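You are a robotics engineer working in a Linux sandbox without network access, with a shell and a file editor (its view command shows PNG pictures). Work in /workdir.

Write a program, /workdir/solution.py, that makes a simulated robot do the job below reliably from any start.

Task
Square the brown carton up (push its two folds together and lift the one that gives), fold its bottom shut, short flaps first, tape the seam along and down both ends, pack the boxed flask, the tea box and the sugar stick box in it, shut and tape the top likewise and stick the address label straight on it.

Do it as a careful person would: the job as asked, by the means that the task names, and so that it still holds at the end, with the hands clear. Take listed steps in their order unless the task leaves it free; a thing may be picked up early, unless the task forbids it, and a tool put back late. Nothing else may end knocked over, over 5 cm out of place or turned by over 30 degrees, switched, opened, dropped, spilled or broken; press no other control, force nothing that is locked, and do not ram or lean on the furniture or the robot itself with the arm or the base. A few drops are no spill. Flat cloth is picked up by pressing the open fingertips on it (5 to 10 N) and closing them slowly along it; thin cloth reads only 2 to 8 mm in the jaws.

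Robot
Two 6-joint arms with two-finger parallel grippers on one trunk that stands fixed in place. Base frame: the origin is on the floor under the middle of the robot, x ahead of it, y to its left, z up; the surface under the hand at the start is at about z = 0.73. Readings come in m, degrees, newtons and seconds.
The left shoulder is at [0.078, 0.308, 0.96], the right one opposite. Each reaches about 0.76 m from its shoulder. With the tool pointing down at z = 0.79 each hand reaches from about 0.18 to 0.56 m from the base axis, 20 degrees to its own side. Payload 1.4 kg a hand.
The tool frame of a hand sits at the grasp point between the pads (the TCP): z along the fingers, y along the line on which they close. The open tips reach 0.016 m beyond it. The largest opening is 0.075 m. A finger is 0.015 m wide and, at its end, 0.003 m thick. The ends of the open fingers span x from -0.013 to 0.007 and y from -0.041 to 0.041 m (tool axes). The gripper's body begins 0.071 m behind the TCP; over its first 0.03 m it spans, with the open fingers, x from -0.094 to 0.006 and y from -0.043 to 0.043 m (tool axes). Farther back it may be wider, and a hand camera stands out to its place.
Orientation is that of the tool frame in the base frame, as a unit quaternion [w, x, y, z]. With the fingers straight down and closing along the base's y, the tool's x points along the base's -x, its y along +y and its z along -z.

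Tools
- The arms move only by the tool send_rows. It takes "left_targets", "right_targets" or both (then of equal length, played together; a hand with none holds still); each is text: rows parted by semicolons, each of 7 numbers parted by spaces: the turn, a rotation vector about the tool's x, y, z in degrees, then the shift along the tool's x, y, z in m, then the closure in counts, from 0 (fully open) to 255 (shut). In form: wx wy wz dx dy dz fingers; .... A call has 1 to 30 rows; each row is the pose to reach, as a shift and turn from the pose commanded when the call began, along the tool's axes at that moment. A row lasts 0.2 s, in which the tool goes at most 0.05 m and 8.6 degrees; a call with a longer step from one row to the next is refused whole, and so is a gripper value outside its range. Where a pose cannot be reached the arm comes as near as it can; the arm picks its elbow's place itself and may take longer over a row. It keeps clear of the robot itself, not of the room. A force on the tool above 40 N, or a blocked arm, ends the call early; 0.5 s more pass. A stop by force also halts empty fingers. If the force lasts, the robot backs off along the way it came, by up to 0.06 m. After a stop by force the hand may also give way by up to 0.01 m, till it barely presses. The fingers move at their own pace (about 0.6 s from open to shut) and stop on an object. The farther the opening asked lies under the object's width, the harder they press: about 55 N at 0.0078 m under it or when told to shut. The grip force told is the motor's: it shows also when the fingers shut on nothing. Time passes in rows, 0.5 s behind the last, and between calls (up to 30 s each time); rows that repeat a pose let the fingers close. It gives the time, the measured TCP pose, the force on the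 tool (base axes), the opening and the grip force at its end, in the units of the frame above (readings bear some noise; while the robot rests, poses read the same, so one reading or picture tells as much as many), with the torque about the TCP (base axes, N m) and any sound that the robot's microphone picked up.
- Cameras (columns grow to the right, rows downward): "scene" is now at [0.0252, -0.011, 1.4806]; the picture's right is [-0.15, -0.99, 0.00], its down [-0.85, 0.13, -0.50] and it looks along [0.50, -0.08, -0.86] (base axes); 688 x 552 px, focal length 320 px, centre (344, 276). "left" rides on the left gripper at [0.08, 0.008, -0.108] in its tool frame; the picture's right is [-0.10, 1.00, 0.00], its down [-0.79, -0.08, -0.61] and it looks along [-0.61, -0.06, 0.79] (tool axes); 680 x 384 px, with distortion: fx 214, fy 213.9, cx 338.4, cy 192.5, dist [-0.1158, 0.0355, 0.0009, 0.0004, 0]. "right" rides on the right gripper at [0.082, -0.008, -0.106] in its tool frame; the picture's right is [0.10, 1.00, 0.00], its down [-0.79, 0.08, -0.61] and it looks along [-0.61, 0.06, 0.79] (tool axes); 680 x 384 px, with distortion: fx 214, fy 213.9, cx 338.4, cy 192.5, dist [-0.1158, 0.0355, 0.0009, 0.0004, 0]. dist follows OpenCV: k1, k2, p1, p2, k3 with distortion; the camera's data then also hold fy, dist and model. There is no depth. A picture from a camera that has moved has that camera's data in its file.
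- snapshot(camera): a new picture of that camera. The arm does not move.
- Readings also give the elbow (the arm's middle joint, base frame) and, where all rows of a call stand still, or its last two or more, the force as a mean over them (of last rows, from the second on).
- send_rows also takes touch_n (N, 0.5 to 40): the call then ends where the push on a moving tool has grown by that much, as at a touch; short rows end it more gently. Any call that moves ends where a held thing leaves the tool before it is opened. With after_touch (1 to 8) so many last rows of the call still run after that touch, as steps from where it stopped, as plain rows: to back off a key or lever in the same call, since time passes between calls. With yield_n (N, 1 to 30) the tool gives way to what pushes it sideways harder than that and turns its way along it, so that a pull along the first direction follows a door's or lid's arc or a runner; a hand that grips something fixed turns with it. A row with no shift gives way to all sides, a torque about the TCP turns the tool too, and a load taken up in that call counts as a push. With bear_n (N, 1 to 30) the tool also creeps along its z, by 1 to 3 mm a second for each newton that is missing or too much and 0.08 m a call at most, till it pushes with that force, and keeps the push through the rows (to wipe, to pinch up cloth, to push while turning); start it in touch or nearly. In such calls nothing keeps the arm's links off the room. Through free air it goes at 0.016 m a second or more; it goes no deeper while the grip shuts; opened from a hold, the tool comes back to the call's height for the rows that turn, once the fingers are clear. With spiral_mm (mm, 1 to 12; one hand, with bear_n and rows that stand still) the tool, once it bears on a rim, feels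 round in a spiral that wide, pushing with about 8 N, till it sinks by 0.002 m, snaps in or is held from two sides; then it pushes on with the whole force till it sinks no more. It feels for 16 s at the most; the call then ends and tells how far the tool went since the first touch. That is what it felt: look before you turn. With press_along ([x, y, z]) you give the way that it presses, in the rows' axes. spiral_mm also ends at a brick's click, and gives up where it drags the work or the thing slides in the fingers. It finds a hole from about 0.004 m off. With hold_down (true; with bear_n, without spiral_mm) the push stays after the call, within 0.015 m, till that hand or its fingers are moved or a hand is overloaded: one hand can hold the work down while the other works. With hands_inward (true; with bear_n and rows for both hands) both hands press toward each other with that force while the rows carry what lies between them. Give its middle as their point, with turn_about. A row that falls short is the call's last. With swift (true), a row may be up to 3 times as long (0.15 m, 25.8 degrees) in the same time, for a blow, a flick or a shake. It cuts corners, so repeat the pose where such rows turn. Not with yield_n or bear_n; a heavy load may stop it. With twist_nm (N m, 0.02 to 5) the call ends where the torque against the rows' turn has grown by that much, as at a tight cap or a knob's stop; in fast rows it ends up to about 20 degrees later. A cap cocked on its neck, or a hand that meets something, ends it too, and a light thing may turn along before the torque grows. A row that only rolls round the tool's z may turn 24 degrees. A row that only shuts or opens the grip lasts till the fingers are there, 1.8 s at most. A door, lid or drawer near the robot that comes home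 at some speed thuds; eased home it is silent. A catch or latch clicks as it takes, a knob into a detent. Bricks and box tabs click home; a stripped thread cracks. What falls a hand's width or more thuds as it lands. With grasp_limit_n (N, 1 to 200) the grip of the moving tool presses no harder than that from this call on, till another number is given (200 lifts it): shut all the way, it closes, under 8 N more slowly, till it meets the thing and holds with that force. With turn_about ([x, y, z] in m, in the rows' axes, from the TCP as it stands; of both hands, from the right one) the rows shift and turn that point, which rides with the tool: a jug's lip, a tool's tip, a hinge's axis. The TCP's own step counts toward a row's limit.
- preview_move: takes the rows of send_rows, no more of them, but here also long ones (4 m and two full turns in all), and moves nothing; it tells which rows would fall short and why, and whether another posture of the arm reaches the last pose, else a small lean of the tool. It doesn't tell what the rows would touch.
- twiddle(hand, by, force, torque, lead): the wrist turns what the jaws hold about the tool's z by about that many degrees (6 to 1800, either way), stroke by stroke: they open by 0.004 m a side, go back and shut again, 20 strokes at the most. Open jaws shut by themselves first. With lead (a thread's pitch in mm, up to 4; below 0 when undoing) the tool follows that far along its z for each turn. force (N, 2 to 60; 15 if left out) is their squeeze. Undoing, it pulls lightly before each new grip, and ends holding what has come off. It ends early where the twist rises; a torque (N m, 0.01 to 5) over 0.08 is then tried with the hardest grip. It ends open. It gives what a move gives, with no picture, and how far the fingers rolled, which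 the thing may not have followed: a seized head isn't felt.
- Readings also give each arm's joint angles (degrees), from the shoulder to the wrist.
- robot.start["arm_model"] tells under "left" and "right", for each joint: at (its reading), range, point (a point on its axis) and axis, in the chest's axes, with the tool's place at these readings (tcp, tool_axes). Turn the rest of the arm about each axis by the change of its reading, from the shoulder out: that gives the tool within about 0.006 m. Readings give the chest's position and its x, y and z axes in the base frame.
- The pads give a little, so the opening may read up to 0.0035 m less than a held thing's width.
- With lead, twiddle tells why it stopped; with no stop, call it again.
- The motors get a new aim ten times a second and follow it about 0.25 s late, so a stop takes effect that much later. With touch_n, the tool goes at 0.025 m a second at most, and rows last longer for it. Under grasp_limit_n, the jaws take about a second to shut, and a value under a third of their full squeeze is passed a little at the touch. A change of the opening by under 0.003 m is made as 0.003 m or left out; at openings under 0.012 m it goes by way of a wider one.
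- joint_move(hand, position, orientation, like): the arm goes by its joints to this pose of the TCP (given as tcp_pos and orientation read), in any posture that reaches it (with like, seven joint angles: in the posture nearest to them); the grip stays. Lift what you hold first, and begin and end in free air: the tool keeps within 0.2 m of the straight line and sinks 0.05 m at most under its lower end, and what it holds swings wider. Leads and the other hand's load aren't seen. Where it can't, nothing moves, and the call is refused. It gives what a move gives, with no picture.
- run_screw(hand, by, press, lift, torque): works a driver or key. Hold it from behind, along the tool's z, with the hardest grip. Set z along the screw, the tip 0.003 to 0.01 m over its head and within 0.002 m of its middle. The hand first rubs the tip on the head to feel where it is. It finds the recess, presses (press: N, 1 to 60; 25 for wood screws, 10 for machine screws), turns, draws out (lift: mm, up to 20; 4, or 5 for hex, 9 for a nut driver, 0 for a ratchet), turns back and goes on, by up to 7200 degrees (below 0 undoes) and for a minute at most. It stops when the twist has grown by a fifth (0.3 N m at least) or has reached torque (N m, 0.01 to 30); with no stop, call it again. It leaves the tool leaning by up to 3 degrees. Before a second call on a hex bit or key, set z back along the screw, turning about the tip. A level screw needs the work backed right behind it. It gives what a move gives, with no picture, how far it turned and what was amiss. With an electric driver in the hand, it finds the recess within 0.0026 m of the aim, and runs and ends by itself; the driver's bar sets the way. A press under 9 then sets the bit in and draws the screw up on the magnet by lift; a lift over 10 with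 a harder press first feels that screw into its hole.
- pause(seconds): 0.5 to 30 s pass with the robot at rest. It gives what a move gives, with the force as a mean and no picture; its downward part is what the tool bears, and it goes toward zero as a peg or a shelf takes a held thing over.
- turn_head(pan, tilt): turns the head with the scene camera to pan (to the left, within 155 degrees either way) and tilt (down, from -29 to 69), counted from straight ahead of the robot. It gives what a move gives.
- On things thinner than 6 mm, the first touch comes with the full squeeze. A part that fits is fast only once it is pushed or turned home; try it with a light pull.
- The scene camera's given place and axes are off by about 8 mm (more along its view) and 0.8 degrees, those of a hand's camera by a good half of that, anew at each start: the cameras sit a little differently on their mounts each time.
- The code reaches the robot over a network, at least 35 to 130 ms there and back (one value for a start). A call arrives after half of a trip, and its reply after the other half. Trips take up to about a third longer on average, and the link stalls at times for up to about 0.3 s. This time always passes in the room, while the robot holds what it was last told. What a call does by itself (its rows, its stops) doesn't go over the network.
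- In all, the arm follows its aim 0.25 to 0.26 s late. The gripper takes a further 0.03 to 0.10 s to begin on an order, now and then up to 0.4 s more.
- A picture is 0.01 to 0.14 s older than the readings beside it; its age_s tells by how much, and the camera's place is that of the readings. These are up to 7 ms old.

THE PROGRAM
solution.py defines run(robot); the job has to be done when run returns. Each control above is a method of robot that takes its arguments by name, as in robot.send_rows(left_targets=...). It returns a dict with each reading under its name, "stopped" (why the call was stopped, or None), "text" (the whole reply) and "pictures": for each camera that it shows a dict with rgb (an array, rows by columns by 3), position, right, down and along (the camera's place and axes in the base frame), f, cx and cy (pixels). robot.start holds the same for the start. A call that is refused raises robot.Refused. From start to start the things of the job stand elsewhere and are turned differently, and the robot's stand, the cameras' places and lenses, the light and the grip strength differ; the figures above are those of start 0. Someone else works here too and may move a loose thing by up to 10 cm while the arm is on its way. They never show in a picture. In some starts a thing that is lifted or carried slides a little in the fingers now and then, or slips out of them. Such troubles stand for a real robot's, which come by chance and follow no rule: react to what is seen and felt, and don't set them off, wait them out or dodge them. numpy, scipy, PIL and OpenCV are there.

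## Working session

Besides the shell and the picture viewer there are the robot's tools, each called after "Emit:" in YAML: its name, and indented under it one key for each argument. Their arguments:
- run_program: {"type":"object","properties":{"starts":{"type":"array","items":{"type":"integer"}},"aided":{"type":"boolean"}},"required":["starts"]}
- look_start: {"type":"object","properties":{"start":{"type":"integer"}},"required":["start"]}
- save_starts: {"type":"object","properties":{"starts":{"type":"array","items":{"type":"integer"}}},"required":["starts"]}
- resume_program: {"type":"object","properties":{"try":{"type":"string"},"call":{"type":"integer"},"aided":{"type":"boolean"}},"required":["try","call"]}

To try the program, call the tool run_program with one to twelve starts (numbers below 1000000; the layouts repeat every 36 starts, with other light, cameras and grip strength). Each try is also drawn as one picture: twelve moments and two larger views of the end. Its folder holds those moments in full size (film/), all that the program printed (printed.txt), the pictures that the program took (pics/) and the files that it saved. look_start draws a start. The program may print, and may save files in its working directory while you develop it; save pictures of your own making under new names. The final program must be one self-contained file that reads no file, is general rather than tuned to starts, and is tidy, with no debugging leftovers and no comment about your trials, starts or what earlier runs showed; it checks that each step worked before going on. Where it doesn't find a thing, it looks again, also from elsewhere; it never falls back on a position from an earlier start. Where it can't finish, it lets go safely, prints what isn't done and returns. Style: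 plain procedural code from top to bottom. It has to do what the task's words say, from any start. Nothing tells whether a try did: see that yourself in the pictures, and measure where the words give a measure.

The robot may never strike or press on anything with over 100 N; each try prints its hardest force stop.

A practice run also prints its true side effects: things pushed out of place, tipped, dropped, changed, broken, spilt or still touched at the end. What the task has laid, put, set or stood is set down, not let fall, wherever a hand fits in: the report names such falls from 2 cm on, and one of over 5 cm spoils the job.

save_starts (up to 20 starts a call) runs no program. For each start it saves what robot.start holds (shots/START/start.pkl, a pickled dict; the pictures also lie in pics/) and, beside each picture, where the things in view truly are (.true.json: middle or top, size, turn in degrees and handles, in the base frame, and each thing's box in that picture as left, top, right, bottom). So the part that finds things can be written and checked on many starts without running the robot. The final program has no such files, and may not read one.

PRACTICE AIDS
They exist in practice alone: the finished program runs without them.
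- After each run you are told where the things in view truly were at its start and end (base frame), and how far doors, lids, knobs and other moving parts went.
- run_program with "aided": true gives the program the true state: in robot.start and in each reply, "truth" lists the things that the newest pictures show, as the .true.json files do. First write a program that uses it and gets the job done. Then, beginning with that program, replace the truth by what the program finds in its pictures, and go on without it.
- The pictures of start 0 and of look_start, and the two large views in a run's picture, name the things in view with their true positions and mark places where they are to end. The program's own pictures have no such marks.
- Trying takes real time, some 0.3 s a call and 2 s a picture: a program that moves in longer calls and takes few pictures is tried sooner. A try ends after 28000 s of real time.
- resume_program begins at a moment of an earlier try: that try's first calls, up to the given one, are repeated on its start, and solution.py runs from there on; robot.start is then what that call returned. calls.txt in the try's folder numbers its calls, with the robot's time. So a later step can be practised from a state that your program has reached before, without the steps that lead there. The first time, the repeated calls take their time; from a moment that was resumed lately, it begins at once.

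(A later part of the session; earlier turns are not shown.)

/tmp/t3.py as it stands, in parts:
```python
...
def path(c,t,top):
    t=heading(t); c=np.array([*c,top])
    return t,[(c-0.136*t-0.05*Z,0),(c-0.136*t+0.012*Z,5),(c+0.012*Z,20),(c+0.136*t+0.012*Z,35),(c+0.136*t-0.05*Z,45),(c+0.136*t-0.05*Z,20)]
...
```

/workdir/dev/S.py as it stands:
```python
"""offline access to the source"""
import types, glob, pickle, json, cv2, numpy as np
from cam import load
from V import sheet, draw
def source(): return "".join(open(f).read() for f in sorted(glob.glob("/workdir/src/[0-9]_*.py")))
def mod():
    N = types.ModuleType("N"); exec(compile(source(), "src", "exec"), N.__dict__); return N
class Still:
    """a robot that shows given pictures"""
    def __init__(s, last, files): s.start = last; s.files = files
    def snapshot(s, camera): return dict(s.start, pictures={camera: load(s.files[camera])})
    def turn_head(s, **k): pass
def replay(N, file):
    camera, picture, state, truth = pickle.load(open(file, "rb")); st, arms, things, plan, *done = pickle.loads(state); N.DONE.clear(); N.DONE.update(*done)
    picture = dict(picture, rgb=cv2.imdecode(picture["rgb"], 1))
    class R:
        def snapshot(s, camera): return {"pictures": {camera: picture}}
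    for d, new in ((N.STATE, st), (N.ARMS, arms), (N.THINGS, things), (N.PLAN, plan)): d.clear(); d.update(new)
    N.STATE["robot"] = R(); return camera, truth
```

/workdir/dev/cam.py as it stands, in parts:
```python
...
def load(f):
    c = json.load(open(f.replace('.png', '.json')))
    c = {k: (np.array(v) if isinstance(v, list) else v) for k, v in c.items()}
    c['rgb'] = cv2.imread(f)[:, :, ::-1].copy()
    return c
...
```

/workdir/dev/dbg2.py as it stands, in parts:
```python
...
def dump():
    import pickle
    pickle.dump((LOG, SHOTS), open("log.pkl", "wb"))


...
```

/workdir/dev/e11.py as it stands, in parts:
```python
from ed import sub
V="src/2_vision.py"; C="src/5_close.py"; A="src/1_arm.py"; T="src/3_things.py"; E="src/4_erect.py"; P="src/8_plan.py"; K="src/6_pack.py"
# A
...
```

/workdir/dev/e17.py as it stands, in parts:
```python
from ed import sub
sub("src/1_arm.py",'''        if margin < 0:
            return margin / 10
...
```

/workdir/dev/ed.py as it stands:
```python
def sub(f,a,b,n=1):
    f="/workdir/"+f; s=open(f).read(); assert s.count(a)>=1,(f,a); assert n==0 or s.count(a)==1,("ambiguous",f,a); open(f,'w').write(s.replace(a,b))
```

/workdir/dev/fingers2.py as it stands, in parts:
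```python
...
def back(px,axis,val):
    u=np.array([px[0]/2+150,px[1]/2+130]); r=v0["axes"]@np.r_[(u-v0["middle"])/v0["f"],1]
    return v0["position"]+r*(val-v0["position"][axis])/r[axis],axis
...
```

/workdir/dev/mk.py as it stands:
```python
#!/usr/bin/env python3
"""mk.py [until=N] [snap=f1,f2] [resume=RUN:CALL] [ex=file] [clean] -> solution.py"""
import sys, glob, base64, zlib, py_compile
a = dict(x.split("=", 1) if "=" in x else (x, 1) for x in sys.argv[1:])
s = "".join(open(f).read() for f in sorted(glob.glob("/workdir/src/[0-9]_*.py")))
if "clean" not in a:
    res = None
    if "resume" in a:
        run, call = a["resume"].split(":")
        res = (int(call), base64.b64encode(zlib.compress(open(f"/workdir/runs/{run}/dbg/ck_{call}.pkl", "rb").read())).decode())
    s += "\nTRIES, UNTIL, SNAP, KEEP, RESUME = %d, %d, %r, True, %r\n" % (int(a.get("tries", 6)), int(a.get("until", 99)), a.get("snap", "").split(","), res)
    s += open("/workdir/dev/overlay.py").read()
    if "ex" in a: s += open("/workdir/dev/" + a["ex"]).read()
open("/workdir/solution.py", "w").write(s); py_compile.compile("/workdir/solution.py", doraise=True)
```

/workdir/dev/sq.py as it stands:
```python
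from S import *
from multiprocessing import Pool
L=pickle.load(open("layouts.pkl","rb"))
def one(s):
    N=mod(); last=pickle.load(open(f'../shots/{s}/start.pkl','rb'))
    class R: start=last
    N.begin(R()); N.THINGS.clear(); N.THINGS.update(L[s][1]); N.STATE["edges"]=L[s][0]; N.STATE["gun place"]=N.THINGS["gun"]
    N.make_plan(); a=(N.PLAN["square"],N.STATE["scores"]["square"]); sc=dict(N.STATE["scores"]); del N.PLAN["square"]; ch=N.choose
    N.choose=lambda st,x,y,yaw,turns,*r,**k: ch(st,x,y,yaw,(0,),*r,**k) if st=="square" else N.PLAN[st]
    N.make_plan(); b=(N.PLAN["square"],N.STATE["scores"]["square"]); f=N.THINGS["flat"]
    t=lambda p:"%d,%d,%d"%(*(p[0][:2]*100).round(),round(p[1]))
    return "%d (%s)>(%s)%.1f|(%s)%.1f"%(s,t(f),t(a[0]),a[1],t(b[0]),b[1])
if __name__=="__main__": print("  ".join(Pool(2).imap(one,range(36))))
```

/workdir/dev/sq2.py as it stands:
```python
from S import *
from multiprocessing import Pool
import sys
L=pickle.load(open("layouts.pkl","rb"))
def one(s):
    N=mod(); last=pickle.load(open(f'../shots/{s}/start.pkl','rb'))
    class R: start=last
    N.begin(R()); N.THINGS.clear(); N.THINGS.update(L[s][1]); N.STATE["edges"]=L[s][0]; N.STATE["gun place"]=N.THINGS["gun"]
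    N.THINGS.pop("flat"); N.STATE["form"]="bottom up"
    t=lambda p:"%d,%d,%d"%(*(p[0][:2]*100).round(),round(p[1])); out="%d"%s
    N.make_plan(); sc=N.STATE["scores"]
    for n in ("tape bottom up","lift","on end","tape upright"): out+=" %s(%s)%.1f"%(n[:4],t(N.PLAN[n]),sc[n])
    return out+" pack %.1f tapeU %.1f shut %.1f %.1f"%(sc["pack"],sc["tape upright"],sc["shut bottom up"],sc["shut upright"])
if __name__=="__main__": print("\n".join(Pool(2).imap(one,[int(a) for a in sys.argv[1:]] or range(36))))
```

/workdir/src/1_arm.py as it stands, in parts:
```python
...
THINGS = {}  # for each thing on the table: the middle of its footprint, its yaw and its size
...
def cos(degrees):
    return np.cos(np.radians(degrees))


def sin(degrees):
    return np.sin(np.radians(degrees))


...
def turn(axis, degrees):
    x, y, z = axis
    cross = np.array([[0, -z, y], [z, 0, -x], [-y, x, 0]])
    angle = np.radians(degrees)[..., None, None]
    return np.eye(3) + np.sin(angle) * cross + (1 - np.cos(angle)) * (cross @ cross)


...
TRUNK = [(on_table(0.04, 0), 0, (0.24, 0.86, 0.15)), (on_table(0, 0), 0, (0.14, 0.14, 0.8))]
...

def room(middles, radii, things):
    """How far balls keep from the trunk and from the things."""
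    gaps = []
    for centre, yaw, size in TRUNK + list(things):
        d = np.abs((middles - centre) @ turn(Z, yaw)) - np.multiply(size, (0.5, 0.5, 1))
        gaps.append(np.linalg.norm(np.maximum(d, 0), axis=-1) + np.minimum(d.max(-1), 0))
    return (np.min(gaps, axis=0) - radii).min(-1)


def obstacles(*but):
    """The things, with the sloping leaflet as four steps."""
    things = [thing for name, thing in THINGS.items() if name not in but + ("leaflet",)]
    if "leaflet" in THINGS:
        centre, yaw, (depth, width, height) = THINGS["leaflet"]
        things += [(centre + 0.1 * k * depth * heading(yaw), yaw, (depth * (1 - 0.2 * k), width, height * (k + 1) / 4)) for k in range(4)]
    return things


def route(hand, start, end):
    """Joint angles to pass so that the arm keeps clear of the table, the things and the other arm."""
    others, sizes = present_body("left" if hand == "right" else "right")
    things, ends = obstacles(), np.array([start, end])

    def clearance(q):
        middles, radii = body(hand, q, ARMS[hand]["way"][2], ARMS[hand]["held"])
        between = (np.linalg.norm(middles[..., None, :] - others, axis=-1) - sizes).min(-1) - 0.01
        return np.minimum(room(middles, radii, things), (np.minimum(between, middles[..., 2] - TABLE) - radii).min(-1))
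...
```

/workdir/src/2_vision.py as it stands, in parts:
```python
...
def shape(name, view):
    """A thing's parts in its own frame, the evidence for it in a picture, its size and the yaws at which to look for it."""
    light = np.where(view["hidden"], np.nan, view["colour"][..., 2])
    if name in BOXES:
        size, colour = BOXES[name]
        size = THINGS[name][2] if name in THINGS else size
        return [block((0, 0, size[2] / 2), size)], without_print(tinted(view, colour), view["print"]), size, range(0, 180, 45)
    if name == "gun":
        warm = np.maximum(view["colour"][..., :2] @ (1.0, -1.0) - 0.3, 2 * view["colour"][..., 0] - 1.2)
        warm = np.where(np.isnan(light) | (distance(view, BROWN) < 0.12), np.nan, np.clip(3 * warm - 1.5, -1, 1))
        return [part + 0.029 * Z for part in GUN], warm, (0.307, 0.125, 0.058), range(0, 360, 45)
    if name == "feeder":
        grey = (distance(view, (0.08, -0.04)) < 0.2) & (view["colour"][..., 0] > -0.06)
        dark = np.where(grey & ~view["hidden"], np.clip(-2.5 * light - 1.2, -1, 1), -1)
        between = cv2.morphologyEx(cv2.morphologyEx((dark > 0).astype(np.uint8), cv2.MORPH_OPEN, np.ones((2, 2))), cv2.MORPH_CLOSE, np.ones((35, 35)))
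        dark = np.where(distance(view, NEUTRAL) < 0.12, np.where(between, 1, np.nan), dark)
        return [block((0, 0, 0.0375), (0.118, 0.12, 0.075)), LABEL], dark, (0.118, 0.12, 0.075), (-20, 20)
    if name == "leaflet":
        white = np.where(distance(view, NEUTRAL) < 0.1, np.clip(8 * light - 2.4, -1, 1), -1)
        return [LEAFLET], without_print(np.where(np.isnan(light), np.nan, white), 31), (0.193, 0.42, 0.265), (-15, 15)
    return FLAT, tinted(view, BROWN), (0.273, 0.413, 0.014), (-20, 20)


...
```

```bash
cd /workdir; cat > /tmp/e.py <<'E'
import sys,re; sys.path.insert(0,"dev")
from ed import sub
s=open("src/1_arm.py").read()
a=s.index("def room("); b=s.index("def route(")
s=s[:a]+'''def room(middles, radii, things):
    """How far balls keep from the trunk and from the things. A fourth figure in a size tells how far the front leans back."""
    gaps = []
    for centre, yaw, size in TRUNK + list(things):
        local = (middles - centre) @ turn(Z, yaw)
        d = np.abs(local) - np.multiply(size[:3], (0.5, 0.5, 1))
        gaps.append(np.linalg.norm(np.maximum(d, 0), axis=-1) + np.minimum(d.max(-1), 0))
        if len(size) > 3:
            gaps[-1] = np.maximum(gaps[-1], (local + size[0] / 2 * X) @ (sin(size[3]) * Z - cos(size[3]) * X))
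    return (np.min(gaps, axis=0) - radii).min(-1)


def obstacles(*but):
    return [thing for name, thing in THINGS.items() if name not in but]


'''+s[b:]
open("src/1_arm.py","w").write(s)
sub("src/2_vision.py","(0.193, 0.42, 0.265), (-15, 15)","(0.193, 0.42, 0.265, 30), (-15, 15)")
import pickle
L=pickle.load(open("dev/layouts.pkl","rb"))
for k in (L if isinstance(L,dict) else range(len(L))):
    t=L[k][1]["leaflet"]; L[k][1]["leaflet"]=(t[0],t[1],(0.193,0.42,0.265,30))
pickle.dump(L,open("dev/layouts.pkl","wb"))
E
python3 /tmp/e.py; cd dev; export OMP_NUM_THREADS=1 OPENBLAS_NUM_THREADS=1; python3 sq2.py 10 11 16 23 34 25 1 4; cat sq.py | tail -12; sed -n '/^def get_bearings/,$p' ../src/2_vision.py
```

```text
10 tape(44,-13,67)0.6 lift(48,-13,67)0.7 on e(41,-11,0)0.8 tape(46,-15,55)0.5 pack 0.8 tapeU 0.5 shut 0.8 0.8
11 tape(40,-15,74)0.5 lift(46,-23,74)0.2 on e(35,-15,0)0.8 tape(44,-17,55)0.0 pack 0.8 tapeU 0.0 shut 0.6 0.8
16 tape(44,-13,67)0.6 lift(50,-13,67)0.8 on e(41,-11,0)0.8 tape(48,-13,55)0.5 pack 0.8 tapeU 0.5 shut 0.6 0.8
23 tape(44,-13,67)0.6 lift(50,-13,67)0.8 on e(41,-11,0)0.8 tape(48,-13,55)0.5 pack 0.8 tapeU 0.5 shut 0.6 0.8
34 tape(44,-13,67)0.6 lift(50,-13,67)0.8 on e(41,-11,0)0.8 tape(46,-15,55)0.5 pack 0.8 tapeU 0.5 shut 0.6 0.8
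25 tape(44,-13,67)0.6 lift(48,-21,67)0.7 on e(41,-13,0)0.8 tape(46,-15,55)0.5 pack 0.8 tapeU 0.5 shut 0.6 0.8
1 tape(44,-13,67)0.6 lift(50,-13,67)0.8 on e(41,-11,0)0.8 tape(50,-11,60)0.6 pack 0.8 tapeU 0.6 shut 0.6 0.8
4 tape(44,-13,67)0.6 lift(50,-13,67)0.8 on e(41,-11,0)0.8 tape(48,-13,55)0.5 pack 0.8 tapeU 0.5 shut 0.6 0.8
from multiprocessing import Pool
L=pickle.load(open("layouts.pkl","rb"))
def one(s):
    N=mod(); last=pickle.load(open(f'../shots/{s}/start.pkl','rb'))
    class R: start=last
    N.begin(R()); N.THINGS.clear(); N.THINGS.update(L[s][1]); N.STATE["edges"]=L[s][0]; N.STATE["gun place"]=N.THINGS["gun"]
    N.make_plan(); a=(N.PLAN["square"],N.STATE["scores"]["square"]); sc=dict(N.STATE["scores"]); del N.PLAN["square"]; ch=N.choose
    N.choose=lambda st,x,y,yaw,turns,*r,**k: ch(st,x,y,yaw,(0,),*r,**k) if st=="square" else N.PLAN[st]
    N.make_plan(); b=(N.PLAN["square"],N.STATE["scores"]["square"]); f=N.THINGS["flat"]
    t=lambda p:"%d,%d,%d"%(*(p[0][:2]*100).round(),round(p[1]))
    return "%d (%s)>(%s)%.1f|(%s)%.1f"%(s,t(f),t(a[0]),a[1],t(b[0]),b[1])
if __name__=="__main__": print("  ".join(Pool(2).imap(one,range(36))))
def get_bearings():
    rest(*HANDS)
    STATE["table colour"].clear()
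    calibrate_scene()
    THINGS.clear()
    names = (*BOXES, "flat", "gun", "feeder", "leaflet")
    survey(*names)
    STATE["drawings"] = drawings(look())
    STATE.setdefault("gun place", THINGS["gun"])
    for hand in HANDS:
        if not ARMS[hand]["offset"].any():
            before, looks = dict(THINGS), take_looks(hand)
            survey(*names)
            check(all(apart(before[name], THINGS[name]) < 0.015 for name in (*BOXES, "flat")), "something was moved")
            calibrate_arm(hand, looks, ARMS[hand]["home"])
    DONE.add("bearings")
```

```bash
cd /workdir; export OMP_NUM_THREADS=1 OPENBLAS_NUM_THREADS=1; python3 dev/mk.py tries=5; cd dev; timeout 500 python3 dry.py 10 | tail -5
```

```text
10 9s sRtLfLgRgRgRgR plan tau5 pa1 sq(36 -25 5) sh(37 -14 5) ta(44 -12 67) on(41 -10 0) pa(40 -5 35); lab 0.8 
```

Emit:
run_program:
  starts: [10,11,19,34,8,9,25,0,13,30]
  aided: true

```text
start 10: the program ran to its end; ended at 1137 s after 596 calls; force stops 0; side effects: none; picture: runs/102_start10/film.png
truly, at the start (base frame, m): brown carton middle [0.296, -0.214, 0.732], turned -83.0 degrees; boxed flask middle [0.263, 0.082, 0.757], turned -78.0 degrees; brown carton inside top [0.252, -0.219, 0.818], turned -83.0 degrees; tea box middle [0.392, 0.043, 0.751], turned -12.0 degrees; sugar stick box middle [0.541, -0.094, 0.747], turned 30.0 degrees; address label middle [0.539, 0.059, 0.805], turned -86.0 degrees; brown carton left wall middle [0.292, -0.179, 0.739], turned to 2.0 degrees (shut 90.0, open 0.0); brown carton left top flap middle [0.381, -0.168, 0.739], turned to 0.0 degrees (shut 90.0, open 0.0); brown carton front top flap middle [0.389, -0.203, 0.732], turned to 0.0 degrees (shut 90.0, open 0.0); brown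 carton left bottom flap middle [0.203, -0.189, 0.739], turned to 0.0 degrees (shut 90.0, open 0.0); brown carton front bottom flap middle [0.203, -0.225, 0.732], turned to 0.0 degrees (shut 90.0, open 0.0); brown carton back wall middle [0.316, -0.382, 0.742], turned to 178.0 degrees (shut 90.0, open 0.0); brown carton back top flap middle [0.409, -0.372, 0.742], turned to 0.0 degrees (shut 90.0, open 0.0); brown carton back bottom flap middle [0.223, -0.393, 0.742], turned to 0.0 degrees (shut 90.0, open 0.0); label feeder middle [0.565, 0.061, 0.767], turned -86.0 degrees
truly, at the end (base frame, m): brown carton middle [0.425, -0.298, 0.782], turned 149.0 degrees; sugar stick box middle [0.486, -0.295, 0.755], turned -30.0 degrees; address label middle [0.488, -0.18, 0.835], turned -121.0 degrees; brown carton front top flap middle [0.447, -0.261, 0.833], turned to 90.2 degrees (shut 90.0, open 0.0); red tape gun middle [0.505, -0.676, 0.759], turned -6.0 degrees
truly, parts that move: brown carton left wall turns from 90 (shut) to 0 (open) degrees: 2 at the start, 2 to 108.8 on the way, 87.7 at the end; brown carton left top flap turns from 90 (shut) to 0 (open) degrees: 0 at the start, -3.4 to 115.1 on the way, 90 at the end; brown carton front top flap turns from 90 (shut) to 0 (open) degrees: 0 at the start, -3.1 to 90.3 on the way, 90.2 at the end; brown carton left bottom flap turns from 90 (shut) to 0 (open) degrees: 0 at the start, -0.1 to 120.6 on the way, 89.7 at the end; brown carton front bottom flap turns from 90 (shut) to 0 (open) degrees: 0 at the start, -1.4 to 90.3 on the way, 90 at the end; brown carton back wall turns from 90 (shut) to 0 (open) degrees: 178 at the start, 71.2 to 178 on the way, 92.3 at the end; brown carton back top flap turns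 from 90 (shut) to 0 (open) degrees: 0 at the start, -1.6 to 90.3 on the way, 90.2 at the end; brown carton back bottom flap turns from 90 (shut) to 0 (open) degrees: 0 at the start, -8 to 90.3 on the way, 90 at the end
Trying to square the carton: the sugar doesn't get down to the table.
Trying to pack the sugar: the sugar doesn't get down into the carton.
Trying to pack the sugar: the sugar doesn't get down into the carton.
Trying to pack the sugar: the sugar doesn't get down into the carton.
The carton is packed, taped and labelled.

start 11: the program ran to its end; ended at 61 s after 62 calls; force stops 0; side effects: none; picture: runs/102_start11/film.png
truly, at the start (base frame, m): boxed flask middle [0.258, 0.119, 0.757], turned -94.0 degrees; brown carton inside top [0.381, -0.093, 0.818], turned -95.0 degrees; tea box middle [0.413, 0.252, 0.751], turned -170.0 degrees; sugar stick box middle [0.381, 0.102, 0.747], turned -4.0 degrees; address label middle [0.55, 0.119, 0.805], turned -78.0 degrees; brown carton back bottom flap middle [0.316, -0.258, 0.742], turned to 0.0 degrees (shut 90.0, open 0.0); brown carton back wall middle [0.409, -0.266, 0.742], turned to 178.0 degrees (shut 90.0, open 0.0); brown carton front bottom flap middle [0.332, -0.088, 0.732], turned to 0.0 degrees (shut 90.0, open 0.0); brown carton left bottom flap middle [0.339, -0.054, 0.739], turned to 0.0 degrees (shut 90.0, open 0.0); brown carton left wall middle [0.428, -0.062, 0.739], turned to 2.0 degrees (shut 90.0, open 0.0); brown carton back top flap middle [0.503, -0.275, 0.742], turned to 0.0 degrees (shut 90.0, open 0.0); brown carton front top flap middle [0.518, -0.106, 0.732], turned to 0.0 degrees (shut 90.0, open 0.0); brown carton left top flap middle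 [0.518, -0.071, 0.739], turned to 0.0 degrees (shut 90.0, open 0.0); label feeder middle [0.575, 0.124, 0.767], turned -78.0 degrees; leaflet middle [0.722, -0.221, 0.863], turned -75.0 degrees
truly, at the end (base frame, m): boxed flask middle [0.258, 0.119, 0.757], turned -94.0 degrees; brown carton inside top [0.381, -0.093, 0.818], turned -95.0 degrees; tea box middle [0.413, 0.252, 0.751], turned -170.0 degrees; sugar stick box middle [0.381, 0.102, 0.747], turned -4.0 degrees; address label middle [0.55, 0.119, 0.805], turned -78.0 degrees; brown carton right bottom flap middle [0.316, -0.293, 0.735], turned to -0.0 degrees (shut 90.0, open 0.0); brown carton back bottom flap middle [0.316, -0.258, 0.742], turned to 0.0 degrees (shut 90.0, open 0.0); red tape gun middle [0.524, -0.567, 0.759], turned 9.0 degrees; brown carton back wall middle [0.409, -0.266, 0.742], turned to 178.0 degrees (shut 90.0, open 0.0)
truly, parts that move: brown carton back bottom flap turns from 90 (shut) to 0 (open) degrees: 0 at the start, 0 to 0 on the way, 0 at the end; brown carton back wall turns from 90 (shut) to 0 (open) degrees: 178 at the start, 178 to 178 on the way, 178 at the end; brown carton front bottom flap turns from 90 (shut) to 0 (open) degrees: 0 at the start, 0 to 0 on the way, 0 at the end; brown carton left bottom flap turns from 90 (shut) to 0 (open) degrees: 0 at the start, 0 to 0 on the way, 0 at the end; brown carton left wall turns from 90 (shut) to 0 (open) degrees: 2 at the start, 2 to 2 on the way, 2 at the end; brown carton back top flap turns from 90 (shut) to 0 (open) degrees: 0 at the start, 0 to 0 on the way, 0 at the end; brown carton front top flap turns from 90 (shut) to 0 (open) degrees: 0 at the start, 0 to 0 on the way, 0 at the end; brown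 carton left top flap turns from 90 (shut) to 0 (open) degrees: 0 at the start, 0 to 0 on the way, 0 at the end
Trying to find the things: can't find the flask and the tea and the sugar.
Trying to find the things: can't find the flask and the tea and the sugar.
Trying to find the things: can't find the flask and the tea and the sugar and the feeder.
Trying to find the things: can't find the flask and the tea and the sugar.
Trying to find the things: can't find the flask and the tea.
Not done: find the things, square the carton, stand it bottom up, shut and tape the bottom, lay it on its end, stand it upright, pack the flask, pack the tea, pack the sugar, shut and tape the top, put the gun back, stick the label on.

start 19: the program ran to its end; ended at 371 s after 220 calls; force stops 0; side effects: none; picture: runs/102_start19/film.png
truly, at the start (base frame, m): brown carton middle [0.433, -0.255, 0.732], turned -88.0 degrees; boxed flask middle [0.329, 0.039, 0.757], turned -86.0 degrees; brown carton inside top [0.389, -0.257, 0.818], turned -88.0 degrees; tea box middle [0.446, 0.152, 0.751], turned 112.0 degrees; sugar stick box middle [0.445, -0.055, 0.747], turned 18.0 degrees; address label middle [0.581, -0.009, 0.805], turned -71.0 degrees; brown carton left bottom flap middle [0.342, -0.224, 0.739], turned to 0.0 degrees (shut 90.0, open 0.0); brown carton front bottom flap middle [0.34, -0.259, 0.732], turned to 0.0 degrees (shut 90.0, open 0.0); brown carton left wall middle [0.432, -0.22, 0.739], turned to 2.0 degrees (shut 90.0, open 0.0); brown carton back bottom flap middle [0.346, -0.429, 0.742], turned to 0.0 degrees (shut 90.0, open 0.0); brown carton back wall middle [0.44, -0.425, 0.742], turned to 178.0 degrees (shut 90.0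, open 0.0); brown carton left top flap middle [0.522, -0.217, 0.739], turned to 0.0 degrees (shut 90.0, open 0.0); brown carton front top flap middle [0.527, -0.252, 0.732], turned to 0.0 degrees (shut 90.0, open 0.0); brown carton back top flap middle [0.534, -0.422, 0.742], turned to 0.0 degrees (shut 90.0, open 0.0); label feeder middle [0.605, -0.001, 0.767], turned -71.0 degrees
truly, at the end (base frame, m): brown carton middle [0.347, -0.196, 0.866], turned -38.0 degrees; boxed flask middle [0.319, 0.19, 0.757], turned -50.0 degrees; brown carton inside top [0.401, -0.128, 0.911], turned -38.0 degrees; tea box middle [0.43, 0.236, 0.751], turned 159.0 degrees; sugar stick box middle [0.555, 0.188, 0.747], turned -40.0 degrees; address label middle [0.581, -0.009, 0.805], turned -71.0 degrees; brown carton front bottom flap middle [0.369, -0.169, 0.943], turned to 52.9 degrees (shut 90.0, open 0.0)
truly, parts that move: brown carton left bottom flap turns from 90 (shut) to 0 (open) degrees: 0 at the start, 0 to 125.2 on the way, 88.1 at the end; brown carton front bottom flap turns from 90 (shut) to 0 (open) degrees: 0 at the start, -0.8 to 90.3 on the way, 52.9 at the end; brown carton left wall turns from 90 (shut) to 0 (open) degrees: 2 at the start, 2 to 135 on the way, 89.1 at the end; brown carton back bottom flap turns from 90 (shut) to 0 (open) degrees: 0 at the start, -8.7 to 90.3 on the way, 52.8 at the end; brown carton back wall turns from 90 (shut) to 0 (open) degrees: 178 at the start, 45 to 178 on the way, 90.9 at the end; brown carton left top flap turns from 90 (shut) to 0 (open) degrees: 0 at the start, 0 to 1.1 on the way, 1.1 at the end; brown carton front top flap turns from 90 (shut) to 0 (open) degrees: 0 at the start, 0 to 5 on the way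, 1.5 at the end; brown carton back top flap turns from 90 (shut) to 0 (open) degrees: 0 at the start, -1 to 1.8 on the way, 1.4 at the end
Starting the strip: stopped in row 9 (right hand): the held thing left the tool; the commanded pose is now the measured one.
Trying to shut and tape the bottom: the right arm doesn't reach.
Trying to shut and tape the bottom: the right arm doesn't reach.
Trying to shut and tape the bottom: the right arm doesn't reach.
Trying to shut and tape the bottom: the right arm doesn't reach.
Trying to shut and tape the bottom: the right arm doesn't reach.
Not done: shut and tape the bottom, lay it on its end, stand it upright, pack the flask, pack the tea, pack the sugar, shut and tape the top, put the gun back, stick the label on.

start 34: the program ran to its end; ended at 936 s after 509 calls; force stops 0; side effects: none; picture: runs/102_start34/film.png
truly, at the start (base frame, m): brown carton middle [0.431, -0.13, 0.732], turned -77.0 degrees; boxed flask middle [0.324, 0.112, 0.757], turned -89.0 degrees; brown carton inside top [0.387, -0.14, 0.818], turned -77.0 degrees; tea box middle [0.4, 0.264, 0.751], turned 8.0 degrees; sugar stick box middle [0.473, 0.141, 0.747], turned 59.0 degrees; address label middle [0.61, 0.165, 0.805], turned -109.0 degrees; brown carton left bottom flap middle [0.335, -0.116, 0.739], turned to 0.0 degrees (shut 90.0, open 0.0); brown carton front bottom flap middle [0.339, -0.151, 0.732], turned to 0.0 degrees (shut 90.0, open 0.0); brown carton left wall middle [0.423, -0.096, 0.739], turned to 2.0 degrees (shut 90.0, open 0.0); brown carton left top flap middle [0.511, -0.076, 0.739], turned to 0.0 degrees (shut 90.0, open 0.0); brown carton front top flap middle [0.522, -0.11, 0.732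], turned to 0.0 degrees (shut 90.0, open 0.0); brown carton back bottom flap middle [0.377, -0.316, 0.742], turned to 0.0 degrees (shut 90.0, open 0.0); brown carton back wall middle [0.468, -0.296, 0.742], turned to 178.0 degrees (shut 90.0, open 0.0); brown carton back top flap middle [0.56, -0.275, 0.742], turned to 0.0 degrees (shut 90.0, open 0.0)
truly, at the end (base frame, m): brown carton middle [0.407, -0.222, 0.782], turned 145.0 degrees; brown carton inside top [0.456, -0.151, 0.738], turned 145.0 degrees; sugar stick box middle [0.48, -0.229, 0.755], turned -36.0 degrees; address label middle [0.61, 0.165, 0.805], turned -109.0 degrees; red tape gun middle [0.526, -0.565, 0.776], turned 52.0 degrees
truly, parts that move: brown carton left bottom flap turns from 90 (shut) to 0 (open) degrees: 0 at the start, -0.4 to 118.4 on the way, 89.8 at the end; brown carton front bottom flap turns from 90 (shut) to 0 (open) degrees: 0 at the start, -1.4 to 90.3 on the way, 90 at the end; brown carton left wall turns from 90 (shut) to 0 (open) degrees: 2 at the start, 2 to 135 on the way, 90 at the end; brown carton left top flap turns from 90 (shut) to 0 (open) degrees: 0 at the start, -4.1 to 114.9 on the way, 89.6 at the end; brown carton front top flap turns from 90 (shut) to 0 (open) degrees: 0 at the start, -2.6 to 90 on the way, 90 at the end; brown carton back bottom flap turns from 90 (shut) to 0 (open) degrees: 0 at the start, -8.7 to 90.3 on the way, 90 at the end; brown carton back wall turns from 90 (shut) to 0 (open) degrees: 178 at the start, 45 to 178 on the way, 90 at the end; brown carton back top flap turns from 90 (shut) to 0 (open) degrees: 0 at the start, -1.6 to 90.3 on the way, 90.3 at the end
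Trying to square the carton: stopped in row 6 (left hand): the held thing left the tool; the commanded pose is now the measured one.
Trying to shut and tape the bottom: stopped in row 5 (right hand): the held thing left the tool; the commanded pose is now the measured one.
Trying to shut and tape the top: stopped in row 17 (right hand): the held thing left the tool; the commanded pose is now the measured one.
Trying to shut and tape the top: can't find the gun.
Trying to shut and tape the top: can't find the gun.
Trying to shut and tape the top: can't find the gun.
Trying to shut and tape the top: can't find the gun.
Not done: shut and tape the top, put the gun back, stick the label on.

start 8: the program ran to its end; ended at 500 s after 295 calls; force stops 0; side effects: none; picture: runs/102_start8/film.png
truly, at the start (base frame, m): boxed flask middle [0.422, 0.148, 0.757], turned -92.0 degrees; brown carton inside top [0.445, -0.114, 0.818], turned -80.0 degrees; tea box middle [0.525, 0.305, 0.751], turned 108.0 degrees; sugar stick box middle [0.528, 0.119, 0.747], turned -13.0 degrees; address label middle [0.652, 0.206, 0.805], turned -85.0 degrees; brown carton front bottom flap middle [0.397, -0.122, 0.732], turned to 0.0 degrees (shut 90.0, open 0.0); brown carton left bottom flap middle [0.395, -0.087, 0.739], turned to 0.0 degrees (shut 90.0, open 0.0); brown carton back bottom flap middle [0.425, -0.29, 0.742], turned to 0.0 degrees (shut 90.0, open 0.0); brown carton left wall middle [0.483, -0.072, 0.739], turned to 2.0 degrees (shut 90.0, open 0.0); brown carton back wall middle [0.517, -0.274, 0.742], turned to 178.0 degrees (shut 90.0, open 0.0); brown carton left top flap middle [0.572, -0.057, 0.739], turned to 0.0 degrees (shut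 90.0, open 0.0); brown carton front top flap middle [0.582, -0.091, 0.732], turned to 0.0 degrees (shut 90.0, open 0.0); brown carton back top flap middle [0.61, -0.259, 0.742], turned to 0.0 degrees (shut 90.0, open 0.0)
truly, at the end (base frame, m): brown carton middle [0.314, -0.133, 0.861], turned -74.0 degrees; boxed flask middle [0.465, 0.203, 0.757], turned -35.0 degrees; brown carton inside top [0.396, -0.109, 0.909], turned -74.0 degrees; tea box middle [0.556, 0.355, 0.751], turned 112.0 degrees; sugar stick box middle [0.406, 0.355, 0.747], turned -5.0 degrees; address label middle [0.652, 0.206, 0.805], turned -85.0 degrees; brown carton right bottom flap middle [0.43, -0.246, 0.955], turned to -0.0 degrees (shut 90.0, open 0.0); brown carton right wall middle [0.434, -0.246, 0.866], turned to 76.1 degrees (shut 90.0, open 0.0); brown carton front bottom flap middle [0.311, -0.133, 0.955], turned to 0.1 degrees (shut 90.0, open 0.0)
truly, parts that move: brown carton front bottom flap turns from 90 (shut) to 0 (open) degrees: 0 at the start, 0 to 0.1 on the way, 0.1 at the end; brown carton left bottom flap turns from 90 (shut) to 0 (open) degrees: 0 at the start, 0 to 0 on the way, 0 at the end; brown carton back bottom flap turns from 90 (shut) to 0 (open) degrees: 0 at the start, -7.5 to 8.4 on the way, -0.1 at the end; brown carton left wall turns from 90 (shut) to 0 (open) degrees: 2 at the start, 2 to 109 on the way, 76.1 at the end; brown carton back wall turns from 90 (shut) to 0 (open) degrees: 178 at the start, 71 to 178 on the way, 103.9 at the end; brown carton left top flap turns from 90 (shut) to 0 (open) degrees: 0 at the start, 0 to 0.3 on the way, 0.3 at the end; brown carton front top flap turns from 90 (shut) to 0 (open) degrees: 0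 at the start, 0 to 4.9 on the way, 1.4 at the end; brown carton back top flap turns from 90 (shut) to 0 (open) degrees: 0 at the start, 0 to 0.2 on the way, 0.2 at the end
Trying to square the carton: stopped in row 7 (left hand): the held thing left the tool; the commanded pose is now the measured one.
Trying to square the carton: the flask doesn't get down to the table.
Trying to square the carton: the flask doesn't get down to the table.
Trying to square the carton: the flask doesn't get down to the table.
Trying to shut and tape the bottom: the right arm doesn't reach.
Trying to shut and tape the bottom: the right arm doesn't reach.
Trying to shut and tape the bottom: the right arm doesn't reach.
Trying to shut and tape the bottom: the right arm doesn't reach.
Trying to shut and tape the bottom: the right arm doesn't reach.
Not done: shut and tape the bottom, lay it on its end, stand it upright, pack the flask, pack the tea, pack the sugar, shut and tape the top, put the gun back, stick the label on.

start 9: the program ran to its end; ended at 1335 s after 778 calls; force stops 0; side effects: wp label is still touched; picture: runs/102_start9/film.png
truly, at the start (base frame, m): boxed flask middle [0.378, 0.195, 0.757], turned -90.0 degrees; brown carton inside top [0.487, -0.056, 0.818], turned -95.0 degrees; tea box middle [0.504, 0.3, 0.751], turned 173.0 degrees; sugar stick box middle [0.498, 0.122, 0.747], turned 0.0 degrees; address label middle [0.613, 0.21, 0.805], turned -90.0 degrees; brown carton back bottom flap middle [0.422, -0.22, 0.742], turned to 0.0 degrees (shut 90.0, open 0.0); brown carton front bottom flap middle [0.438, -0.051, 0.732], turned to 0.0 degrees (shut 90.0, open 0.0); brown carton left bottom flap middle [0.445, -0.016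, 0.739], turned to 0.0 degrees (shut 90.0, open 0.0); brown carton back wall middle [0.515, -0.229, 0.742], turned to 178.0 degrees (shut 90.0, open 0.0); brown carton left wall middle [0.535, -0.025, 0.739], turned to 2.0 degrees (shut 90.0, open 0.0); brown carton back top flap middle [0.609, -0.238, 0.742], turned to 0.0 degrees (shut 90.0, open 0.0); brown carton left top flap middle [0.624, -0.033, 0.739], turned to 0.0 degrees (shut 90.0, open 0.0); label feeder middle [0.639, 0.21, 0.767], turned -90.0 degrees
truly, at the end (base frame, m): brown carton middle [0.433, -0.223, 0.782], turned 146.0 degrees; brown carton inside top [0.481, -0.151, 0.738], turned 146.0 degrees; sugar stick box middle [0.497, -0.225, 0.755], turned -35.0 degrees; address label middle [0.236, 0.541, 0.957], turned 44.0 degrees
truly, parts that move: brown carton back bottom flap turns from 90 (shut) to 0 (open) degrees: 0 at the start, -9 to 90.3 on the way, 90 at the end; brown carton front bottom flap turns from 90 (shut) to 0 (open) degrees: 0 at the start, -3.7 to 90.3 on the way, 90 at the end; brown carton left bottom flap turns from 90 (shut) to 0 (open) degrees: 0 at the start, -0.2 to 116.3 on the way, 89.8 at the end; brown carton back wall turns from 90 (shut) to 0 (open) degrees: 178 at the start, 74 to 178 on the way, 92.2 at the end; brown carton left wall turns from 90 (shut) to 0 (open) degrees: 2 at the start, 2 to 106 on the way, 87.7 at the end; brown carton back top flap turns from 90 (shut) to 0 (open) degrees: 0 at the start, -0.7 to 90.3 on the way, 90.3 at the end; brown carton left top flap turns from 90 (shut) to 0 (open) degrees: 0 at the start, -3.4 to 115.1 on the way, 90 at the end; brown carton front top flap turns from 90 (shut) to 0 (open) degrees: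 0 at the start, -3.5 to 90.3 on the way, 90.2 at the end
Trying to shut and tape the bottom: the tape has a gap.
Trying to shut and tape the bottom: the tape has a gap.
Trying to shut and tape the bottom: the tape has a gap.
Trying to stick the label on: stopped in row 16 (left hand): the held thing left the tool; the commanded pose is now the measured one.
Trying to stick the label on: the label isn't seen on the feeder.
Trying to stick the label on: the label isn't seen on the feeder.
Trying to stick the label on: the label isn't seen on the feeder.
Trying to stick the label on: the label isn't seen on the feeder.
Not done: stick the label on.

start 25: the program ran to its end; ended at 962 s after 485 calls; force stops 0; side effects: none; picture: runs/102_start25/film.png
truly, at the start (base frame, m): brown carton middle [0.4, -0.092, 0.732], turned -87.0 degrees; boxed flask middle [0.288, 0.256, 0.757], turned -87.0 degrees; brown carton inside top [0.355, -0.094, 0.818], turned -87.0 degrees; tea box middle [0.446, 0.206, 0.751], turned -16.0 degrees; sugar stick box middle [0.422, 0.102, 0.747], turned -177.0 degrees; address label middle [0.574, 0.148, 0.805], turned -76.0 degrees; brown carton left bottom flap middle [0.309, -0.061, 0.739], turned to 0.0 degrees (shut 90.0, open 0.0); brown carton front bottom flap middle [0.306, -0.096, 0.732], turned to 0.0 degrees (shut 90.0, open 0.0); brown carton left wall middle [0.398, -0.057, 0.739], turned to 2.0 degrees (shut 90.0, open 0.0); brown carton back bottom flap middle [0.314, -0.266, 0.742], turned to 0.0 degrees (shut 90.0, open 0.0); brown carton left top flap middle [0.488, -0.052, 0.739], turned to 0.0 degrees (shut 90.0, open 0.0); brown carton back wall middle [0.408, -0.262, 0.742],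 turned to 178.0 degrees (shut 90.0, open 0.0); brown carton front top flap middle [0.494, -0.087, 0.732], turned to 0.0 degrees (shut 90.0, open 0.0); brown carton back top flap middle [0.502, -0.257, 0.742], turned to 0.0 degrees (shut 90.0, open 0.0); label feeder middle [0.599, 0.154, 0.767], turned -76.0 degrees; red tape gun middle [0.401, -0.476, 0.759], turned 7.0 degrees
truly, at the end (base frame, m): brown carton middle [0.419, -0.221, 0.782], turned 155.0 degrees; brown carton inside top [0.456, -0.142, 0.738], turned 155.0 degrees; sugar stick box middle [0.49, -0.219, 0.755], turned 155.0 degrees; address label middle [0.476, -0.104, 0.835], turned -116.0 degrees; red tape gun middle [0.401, -0.475, 0.759], turned 9.0 degrees
truly, parts that move: brown carton left bottom flap turns from 90 (shut) to 0 (open) degrees: 0 at the start, 0 to 114.8 on the way, 89.8 at the end; brown carton front bottom flap turns from 90 (shut) to 0 (open) degrees: 0 at the start, -3.6 to 90.3 on the way, 90 at the end; brown carton left wall turns from 90 (shut) to 0 (open) degrees: 2 at the start, 2 to 118.6 on the way, 89 at the end; brown carton back bottom flap turns from 90 (shut) to 0 (open) degrees: 0 at the start, -8.1 to 90.3 on the way, 90 at the end; brown carton left top flap turns from 90 (shut) to 0 (open) degrees: 0 at the start, -2.1 to 113.8 on the way, 90 at the end; brown carton back wall turns from 90 (shut) to 0 (open) degrees: 178 at the start, 61.4 to 178 on the way, 91 at the end; brown carton front top flap turns from 90 (shut) to 0 (open) degrees: 0 at the start, -1.9 to 90.3 on the way, 90.2 at the end; brown carton back top flap turns from 90 (shut) to 0 (open) degrees: 0 at the start, -1.3 to 90.3 on the way, 90.2 at the end
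The carton is packed, taped and labelled.

start 0: the program ran to its end; ended at 903 s after 507 calls; force stops 0; side effects: none; picture: runs/102_start0/film.png
truly, at the start (base frame, m): boxed flask middle [0.328, 0.045, 0.757], turned -90.0 degrees; brown carton inside top [0.408, -0.221, 0.818], turned -90.0 degrees; tea box middle [0.43, 0.172, 0.751], turned 1.0 degrees; sugar stick box middle [0.448, -0.028, 0.747], turned 0.0 degrees; address label middle [0.563, 0.06, 0.805], turned -90.0 degrees; brown carton left bottom flap middle [0.363, -0.186, 0.739], turned to 0.0 degrees (shut 90.0, open 0.0); brown carton front bottom flap middle [0.359, -0.221, 0.732], turned to 0.0 degrees (shut 90.0, open 0.0); brown carton left wall middle [0.453, -0.186, 0.739], turned to 2.0 degrees (shut 90.0, open 0.0); brown carton back bottom flap middle [0.361, -0.391, 0.742], turned to 0.0 degrees (shut 90.0, open 0.0); brown carton back wall middle [0.454, -0.391, 0.742], turned to 178.0 degrees (shut 90.0, open 0.0); brown carton left top flap middle [0.543, -0.185, 0.739], turned to 0.0 degrees (shut 90.0, open 0.0); brown carton front top flap middle [0.547, -0.22, 0.732], turned to 0.0 degrees (shut 90.0, open 0.0); brown carton back top flap middle [0.548, -0.39, 0.742], turned to 0.0 degrees (shut 90.0, open 0.0); label feeder middle [0.589, 0.06, 0.767], turned -90.0 degrees
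truly, at the end (base frame, m): brown carton middle [0.453, -0.179, 0.782], turned 154.0 degrees; brown carton inside top [0.49, -0.101, 0.738], turned 154.0 degrees; sugar stick box middle [0.52, -0.172, 0.755], turned -23.0 degrees; address label middle [0.563, 0.06, 0.805], turned -90.0 degrees; red tape gun middle [0.43, -0.498, 0.759], turned 67.0 degrees
truly, parts that move: brown carton left bottom flap turns from 90 (shut) to 0 (open) degrees: 0 at the start, 0 to 124.9 on the way, 89.7 at the end; brown carton front bottom flap turns from 90 (shut) to 0 (open) degrees: 0 at the start, -0.6 to 90.3 on the way, 90 at the end; brown carton left wall turns from 90 (shut) to 0 (open) degrees: 2 at the start, 2 to 111.1 on the way, 90.3 at the end; brown carton back bottom flap turns from 90 (shut) to 0 (open) degrees: 0 at the start, -8.3 to 90.3 on the way, 90 at the end; brown carton back wall turns from 90 (shut) to 0 (open) degrees: 178 at the start, 68.9 to 178 on the way, 89.7 at the end; brown carton left top flap turns from 90 (shut) to 0 (open) degrees: 0 at the start, -3.8 to 113.3 on the way, 90 at the end; brown carton front top flap turns from 90 (shut) to 0 (open) degrees: 0 at the start, -3.6 to 90.3 on the way, 90.2 at the end; brown carton back top flap turns from 90 (shut) to 0 (open) degrees: 0 at the start, -2.3 to 90.3 on the way, 90.3 at the end
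Trying to square the carton: the flask was moved.
Trying to pack the flask: stopped in row 6 (left hand): the held thing left the tool; the commanded pose is now the measured one.
Trying to shut and tape the top: the tape has a gap.
Trying to shut and tape the top: a long flap isn't in the jaws.
Trying to shut and tape the top: a long flap isn't in the jaws.
Trying to shut and tape the top: a long flap isn't in the jaws.
Trying to shut and tape the top: a long flap isn't in the jaws.
Not done: shut and tape the top, put the gun back, stick the label on.

start 13: the program ran to its end; ended at 366 s after 296 calls; force stops 1, the hardest at 52 N; side effects: none; picture: runs/102_start13/film.png
truly, at the start (base frame, m): brown carton middle [0.48, -0.224, 0.732], turned -93.0 degrees; boxed flask middle [0.266, 0.058, 0.757], turned 96.0 degrees; brown carton inside top [0.436, -0.222, 0.818], turned -93.0 degrees; tea box middle [0.403, 0.119, 0.751], turned 27.0 degrees; sugar stick box middle [0.395, -0.005, 0.747], turned -134.0 degrees; address label middle [0.513, 0.06, 0.805], turned -90.0 degrees; brown carton front bottom flap middle [0.387, -0.22, 0.732], turned to 0.0 degrees (shut 90.0, open 0.0); brown carton left bottom flap middle [0.392, -0.185, 0.739], turned to 0.0 degrees (shut 90.0, open 0.0); brown carton back bottom flap middle [0.379, -0.389, 0.742], turned to 0.0 degrees (shut 90.0, open 0.0); brown carton left wall middle [0.482, -0.189, 0.739], turned to 2.0 degrees (shut 90.0, open 0.0); brown carton back wall middle [0.473, -0.394, 0.742], turned to 178.0 degrees (shut 90.0, open 0.0); brown carton left top flap middle [0.572, -0.193, 0.739], turned to 0.0 degrees (shut 90.0, open 0.0); brown carton front top flap middle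 [0.574, -0.228, 0.732], turned to 0.0 degrees (shut 90.0, open 0.0); brown carton back top flap middle [0.566, -0.398, 0.742], turned to 0.0 degrees (shut 90.0, open 0.0); label feeder middle [0.539, 0.06, 0.767], turned -90.0 degrees
truly, at the end (base frame, m): brown carton middle [0.328, -0.169, 0.732], turned -86.0 degrees; boxed flask middle [0.495, 0.241, 0.757], turned 158.0 degrees; tea box middle [0.349, 0.165, 0.751], turned 15.0 degrees; sugar stick box middle [0.325, 0.264, 0.747], turned -169.0 degrees; address label middle [0.513, 0.06, 0.805], turned -90.0 degrees; brown carton right bottom flap middle [0.248, -0.313, 0.817], turned to -0.0 degrees (shut 90.0, open 0.0); brown carton right wall middle [0.338, -0.307, 0.817], turned to 79.2 degrees (shut 90.0, open 0.0); brown carton back bottom flap middle [0.237, -0.208, 0.902], turned to 0.0 degrees (shut 90.0, open 0.0); red tape gun middle [0.442, -0.651, 0.759], turned 10.0 degrees; brown carton back wall middle [0.33, -0.201, 0.902], turned to 100.8 degrees (shut 90.0, open 0.0); brown carton right top flap middle [0.428, -0.3, 0.817], turned to -0.0 degrees (shut 90.0, open 0.0); brown carton back top flap middle [0.424, -0.194, 0.902], turned to 0.0 degrees (shut 90.0, open 0.0)
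truly, parts that move: brown carton front bottom flap turns from 90 (shut) to 0 (open) degrees: 0 at the start, 0 to 0 on the way, 0 at the end; brown carton left bottom flap turns from 90 (shut) to 0 (open) degrees: 0 at the start, 0 to 0 on the way, 0 at the end; brown carton back bottom flap turns from 90 (shut) to 0 (open) degrees: 0 at the start, 0 to 0 on the way, 0 at the end; brown carton left wall turns from 90 (shut) to 0 (open) degrees: 2 at the start, 2 to 110.8 on the way, 79.2 at the end; brown carton back wall turns from 90 (shut) to 0 (open) degrees: 178 at the start, 69.2 to 178 on the way, 100.8 at the end; brown carton left top flap turns from 90 (shut) to 0 (open) degrees: 0 at the start, 0 to 0 on the way, 0 at the end; brown carton front top flap turns from 90 (shut) to 0 (open) degrees: 0 at the start, 0 to 0.1 on the way, 0.1 at the end; brown carton back top flap turns from 90 (shut) to 0 (open) degrees: 0 at the start, 0 to 0 on the way, 0 at the end
Trying to stand it bottom up: the right hand doesn't get there.
Trying to stand it bottom up: the right hand doesn't get there.
Drawing the right hand back: stopped in row 2 (right hand): the force on the tool passed its limit at 52 N (the readings are from after the stop); the commanded pose is now the measured one.
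Drawing the right hand back: the right hand doesn't get there.
Trying to stand it bottom up: the right hand doesn't get there.
Drawing the right hand back: the right hand doesn't get there.
Drawing the right hand back: the right hand doesn't get there.
Trying to stand it bottom up: the right hand doesn't get there.
Drawing the right hand back: the right arm doesn't reach.
Trying to stand it bottom up: the right hand doesn't get there.
Not done: stand it bottom up, shut and tape the bottom, lay it on its end, stand it upright, pack the flask, pack the tea, pack the sugar, shut and tape the top, put the gun back, stick the label on.

start 30: the program ran to its end; ended at 982 s after 511 calls; force stops 0; side effects: none; picture: runs/102_start30/film.png
truly, at the start (base frame, m): brown carton middle [0.488, -0.265, 0.732], turned -90.0 degrees; boxed flask middle [0.384, 0.037, 0.757], turned 102.0 degrees; brown carton inside top [0.443, -0.265, 0.818], turned -90.0 degrees; tea box middle [0.496, -0.017, 0.751], turned 80.0 degrees; sugar stick box middle [0.386, -0.103, 0.747], turned 177.0 degrees; address label middle [0.613, 0.01, 0.805], turned -90.0 degrees; brown carton left bottom flap middle [0.398, -0.23, 0.739], turned to 0.0 degrees (shut 90.0, open 0.0); brown carton front bottom flap middle [0.394, -0.265, 0.732], turned to 0.0 degrees (shut 90.0, open 0.0); brown carton left wall middle [0.488, -0.23, 0.739], turned to 2.0 degrees (shut 90.0, open 0.0); brown carton back bottom flap middle [0.394, -0.435, 0.742], turned to 0.0 degrees (shut 90.0, open 0.0); brown carton back wall middle [0.488, -0.435, 0.742], turned to 178.0 degrees (shut 90.0, open 0.0); brown carton left top flap middle [0.578, -0.23, 0.739], turned to 0.0 degrees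 (shut 90.0, open 0.0); brown carton back top flap middle [0.582, -0.435, 0.742], turned to 0.0 degrees (shut 90.0, open 0.0)
truly, at the end (base frame, m): brown carton middle [0.425, -0.324, 0.782], turned 156.0 degrees; boxed flask middle [0.503, -0.201, 0.764], turned 156.0 degrees; sugar stick box middle [0.495, -0.317, 0.755], turned 156.0 degrees; address label middle [0.477, -0.2, 0.836], turned -114.0 degrees; brown carton front top flap middle [0.442, -0.285, 0.833], turned to 89.9 degrees (shut 90.0, open 0.0); brown carton right top flap middle [0.386, -0.21, 0.829], turned to 90.0 degrees (shut 90.0, open 0.0); brown carton right wall middle [0.346, -0.194, 0.782], turned to 87.9 degrees (shut 90.0, open 0.0)
truly, parts that move: brown carton left bottom flap turns from 90 (shut) to 0 (open) degrees: 0 at the start, 0 to 120 on the way, 89.8 at the end; brown carton front bottom flap turns from 90 (shut) to 0 (open) degrees: 0 at the start, -0.1 to 90 on the way, 90 at the end; brown carton left wall turns from 90 (shut) to 0 (open) degrees: 2 at the start, 2 to 102.4 on the way, 87.9 at the end; brown carton back bottom flap turns from 90 (shut) to 0 (open) degrees: 0 at the start, -8.2 to 90.3 on the way, 90 at the end; brown carton back wall turns from 90 (shut) to 0 (open) degrees: 178 at the start, 77.6 to 178 on the way, 92.1 at the end; brown carton left top flap turns from 90 (shut) to 0 (open) degrees: 0 at the start, -3.5 to 113.5 on the way, 90 at the end; brown carton back top flap turns from 90 (shut) to 0 (open) degrees: 0 at the start, -0.8 to 90.3 on the way, 90.2 at the end; brown carton front top flap turns from 90 (shut) to 0 (open) degrees: 0 at the start, -1.8 to 89.9 on the way, 89.9 at the end
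The carton is packed, taped and labelled.
```

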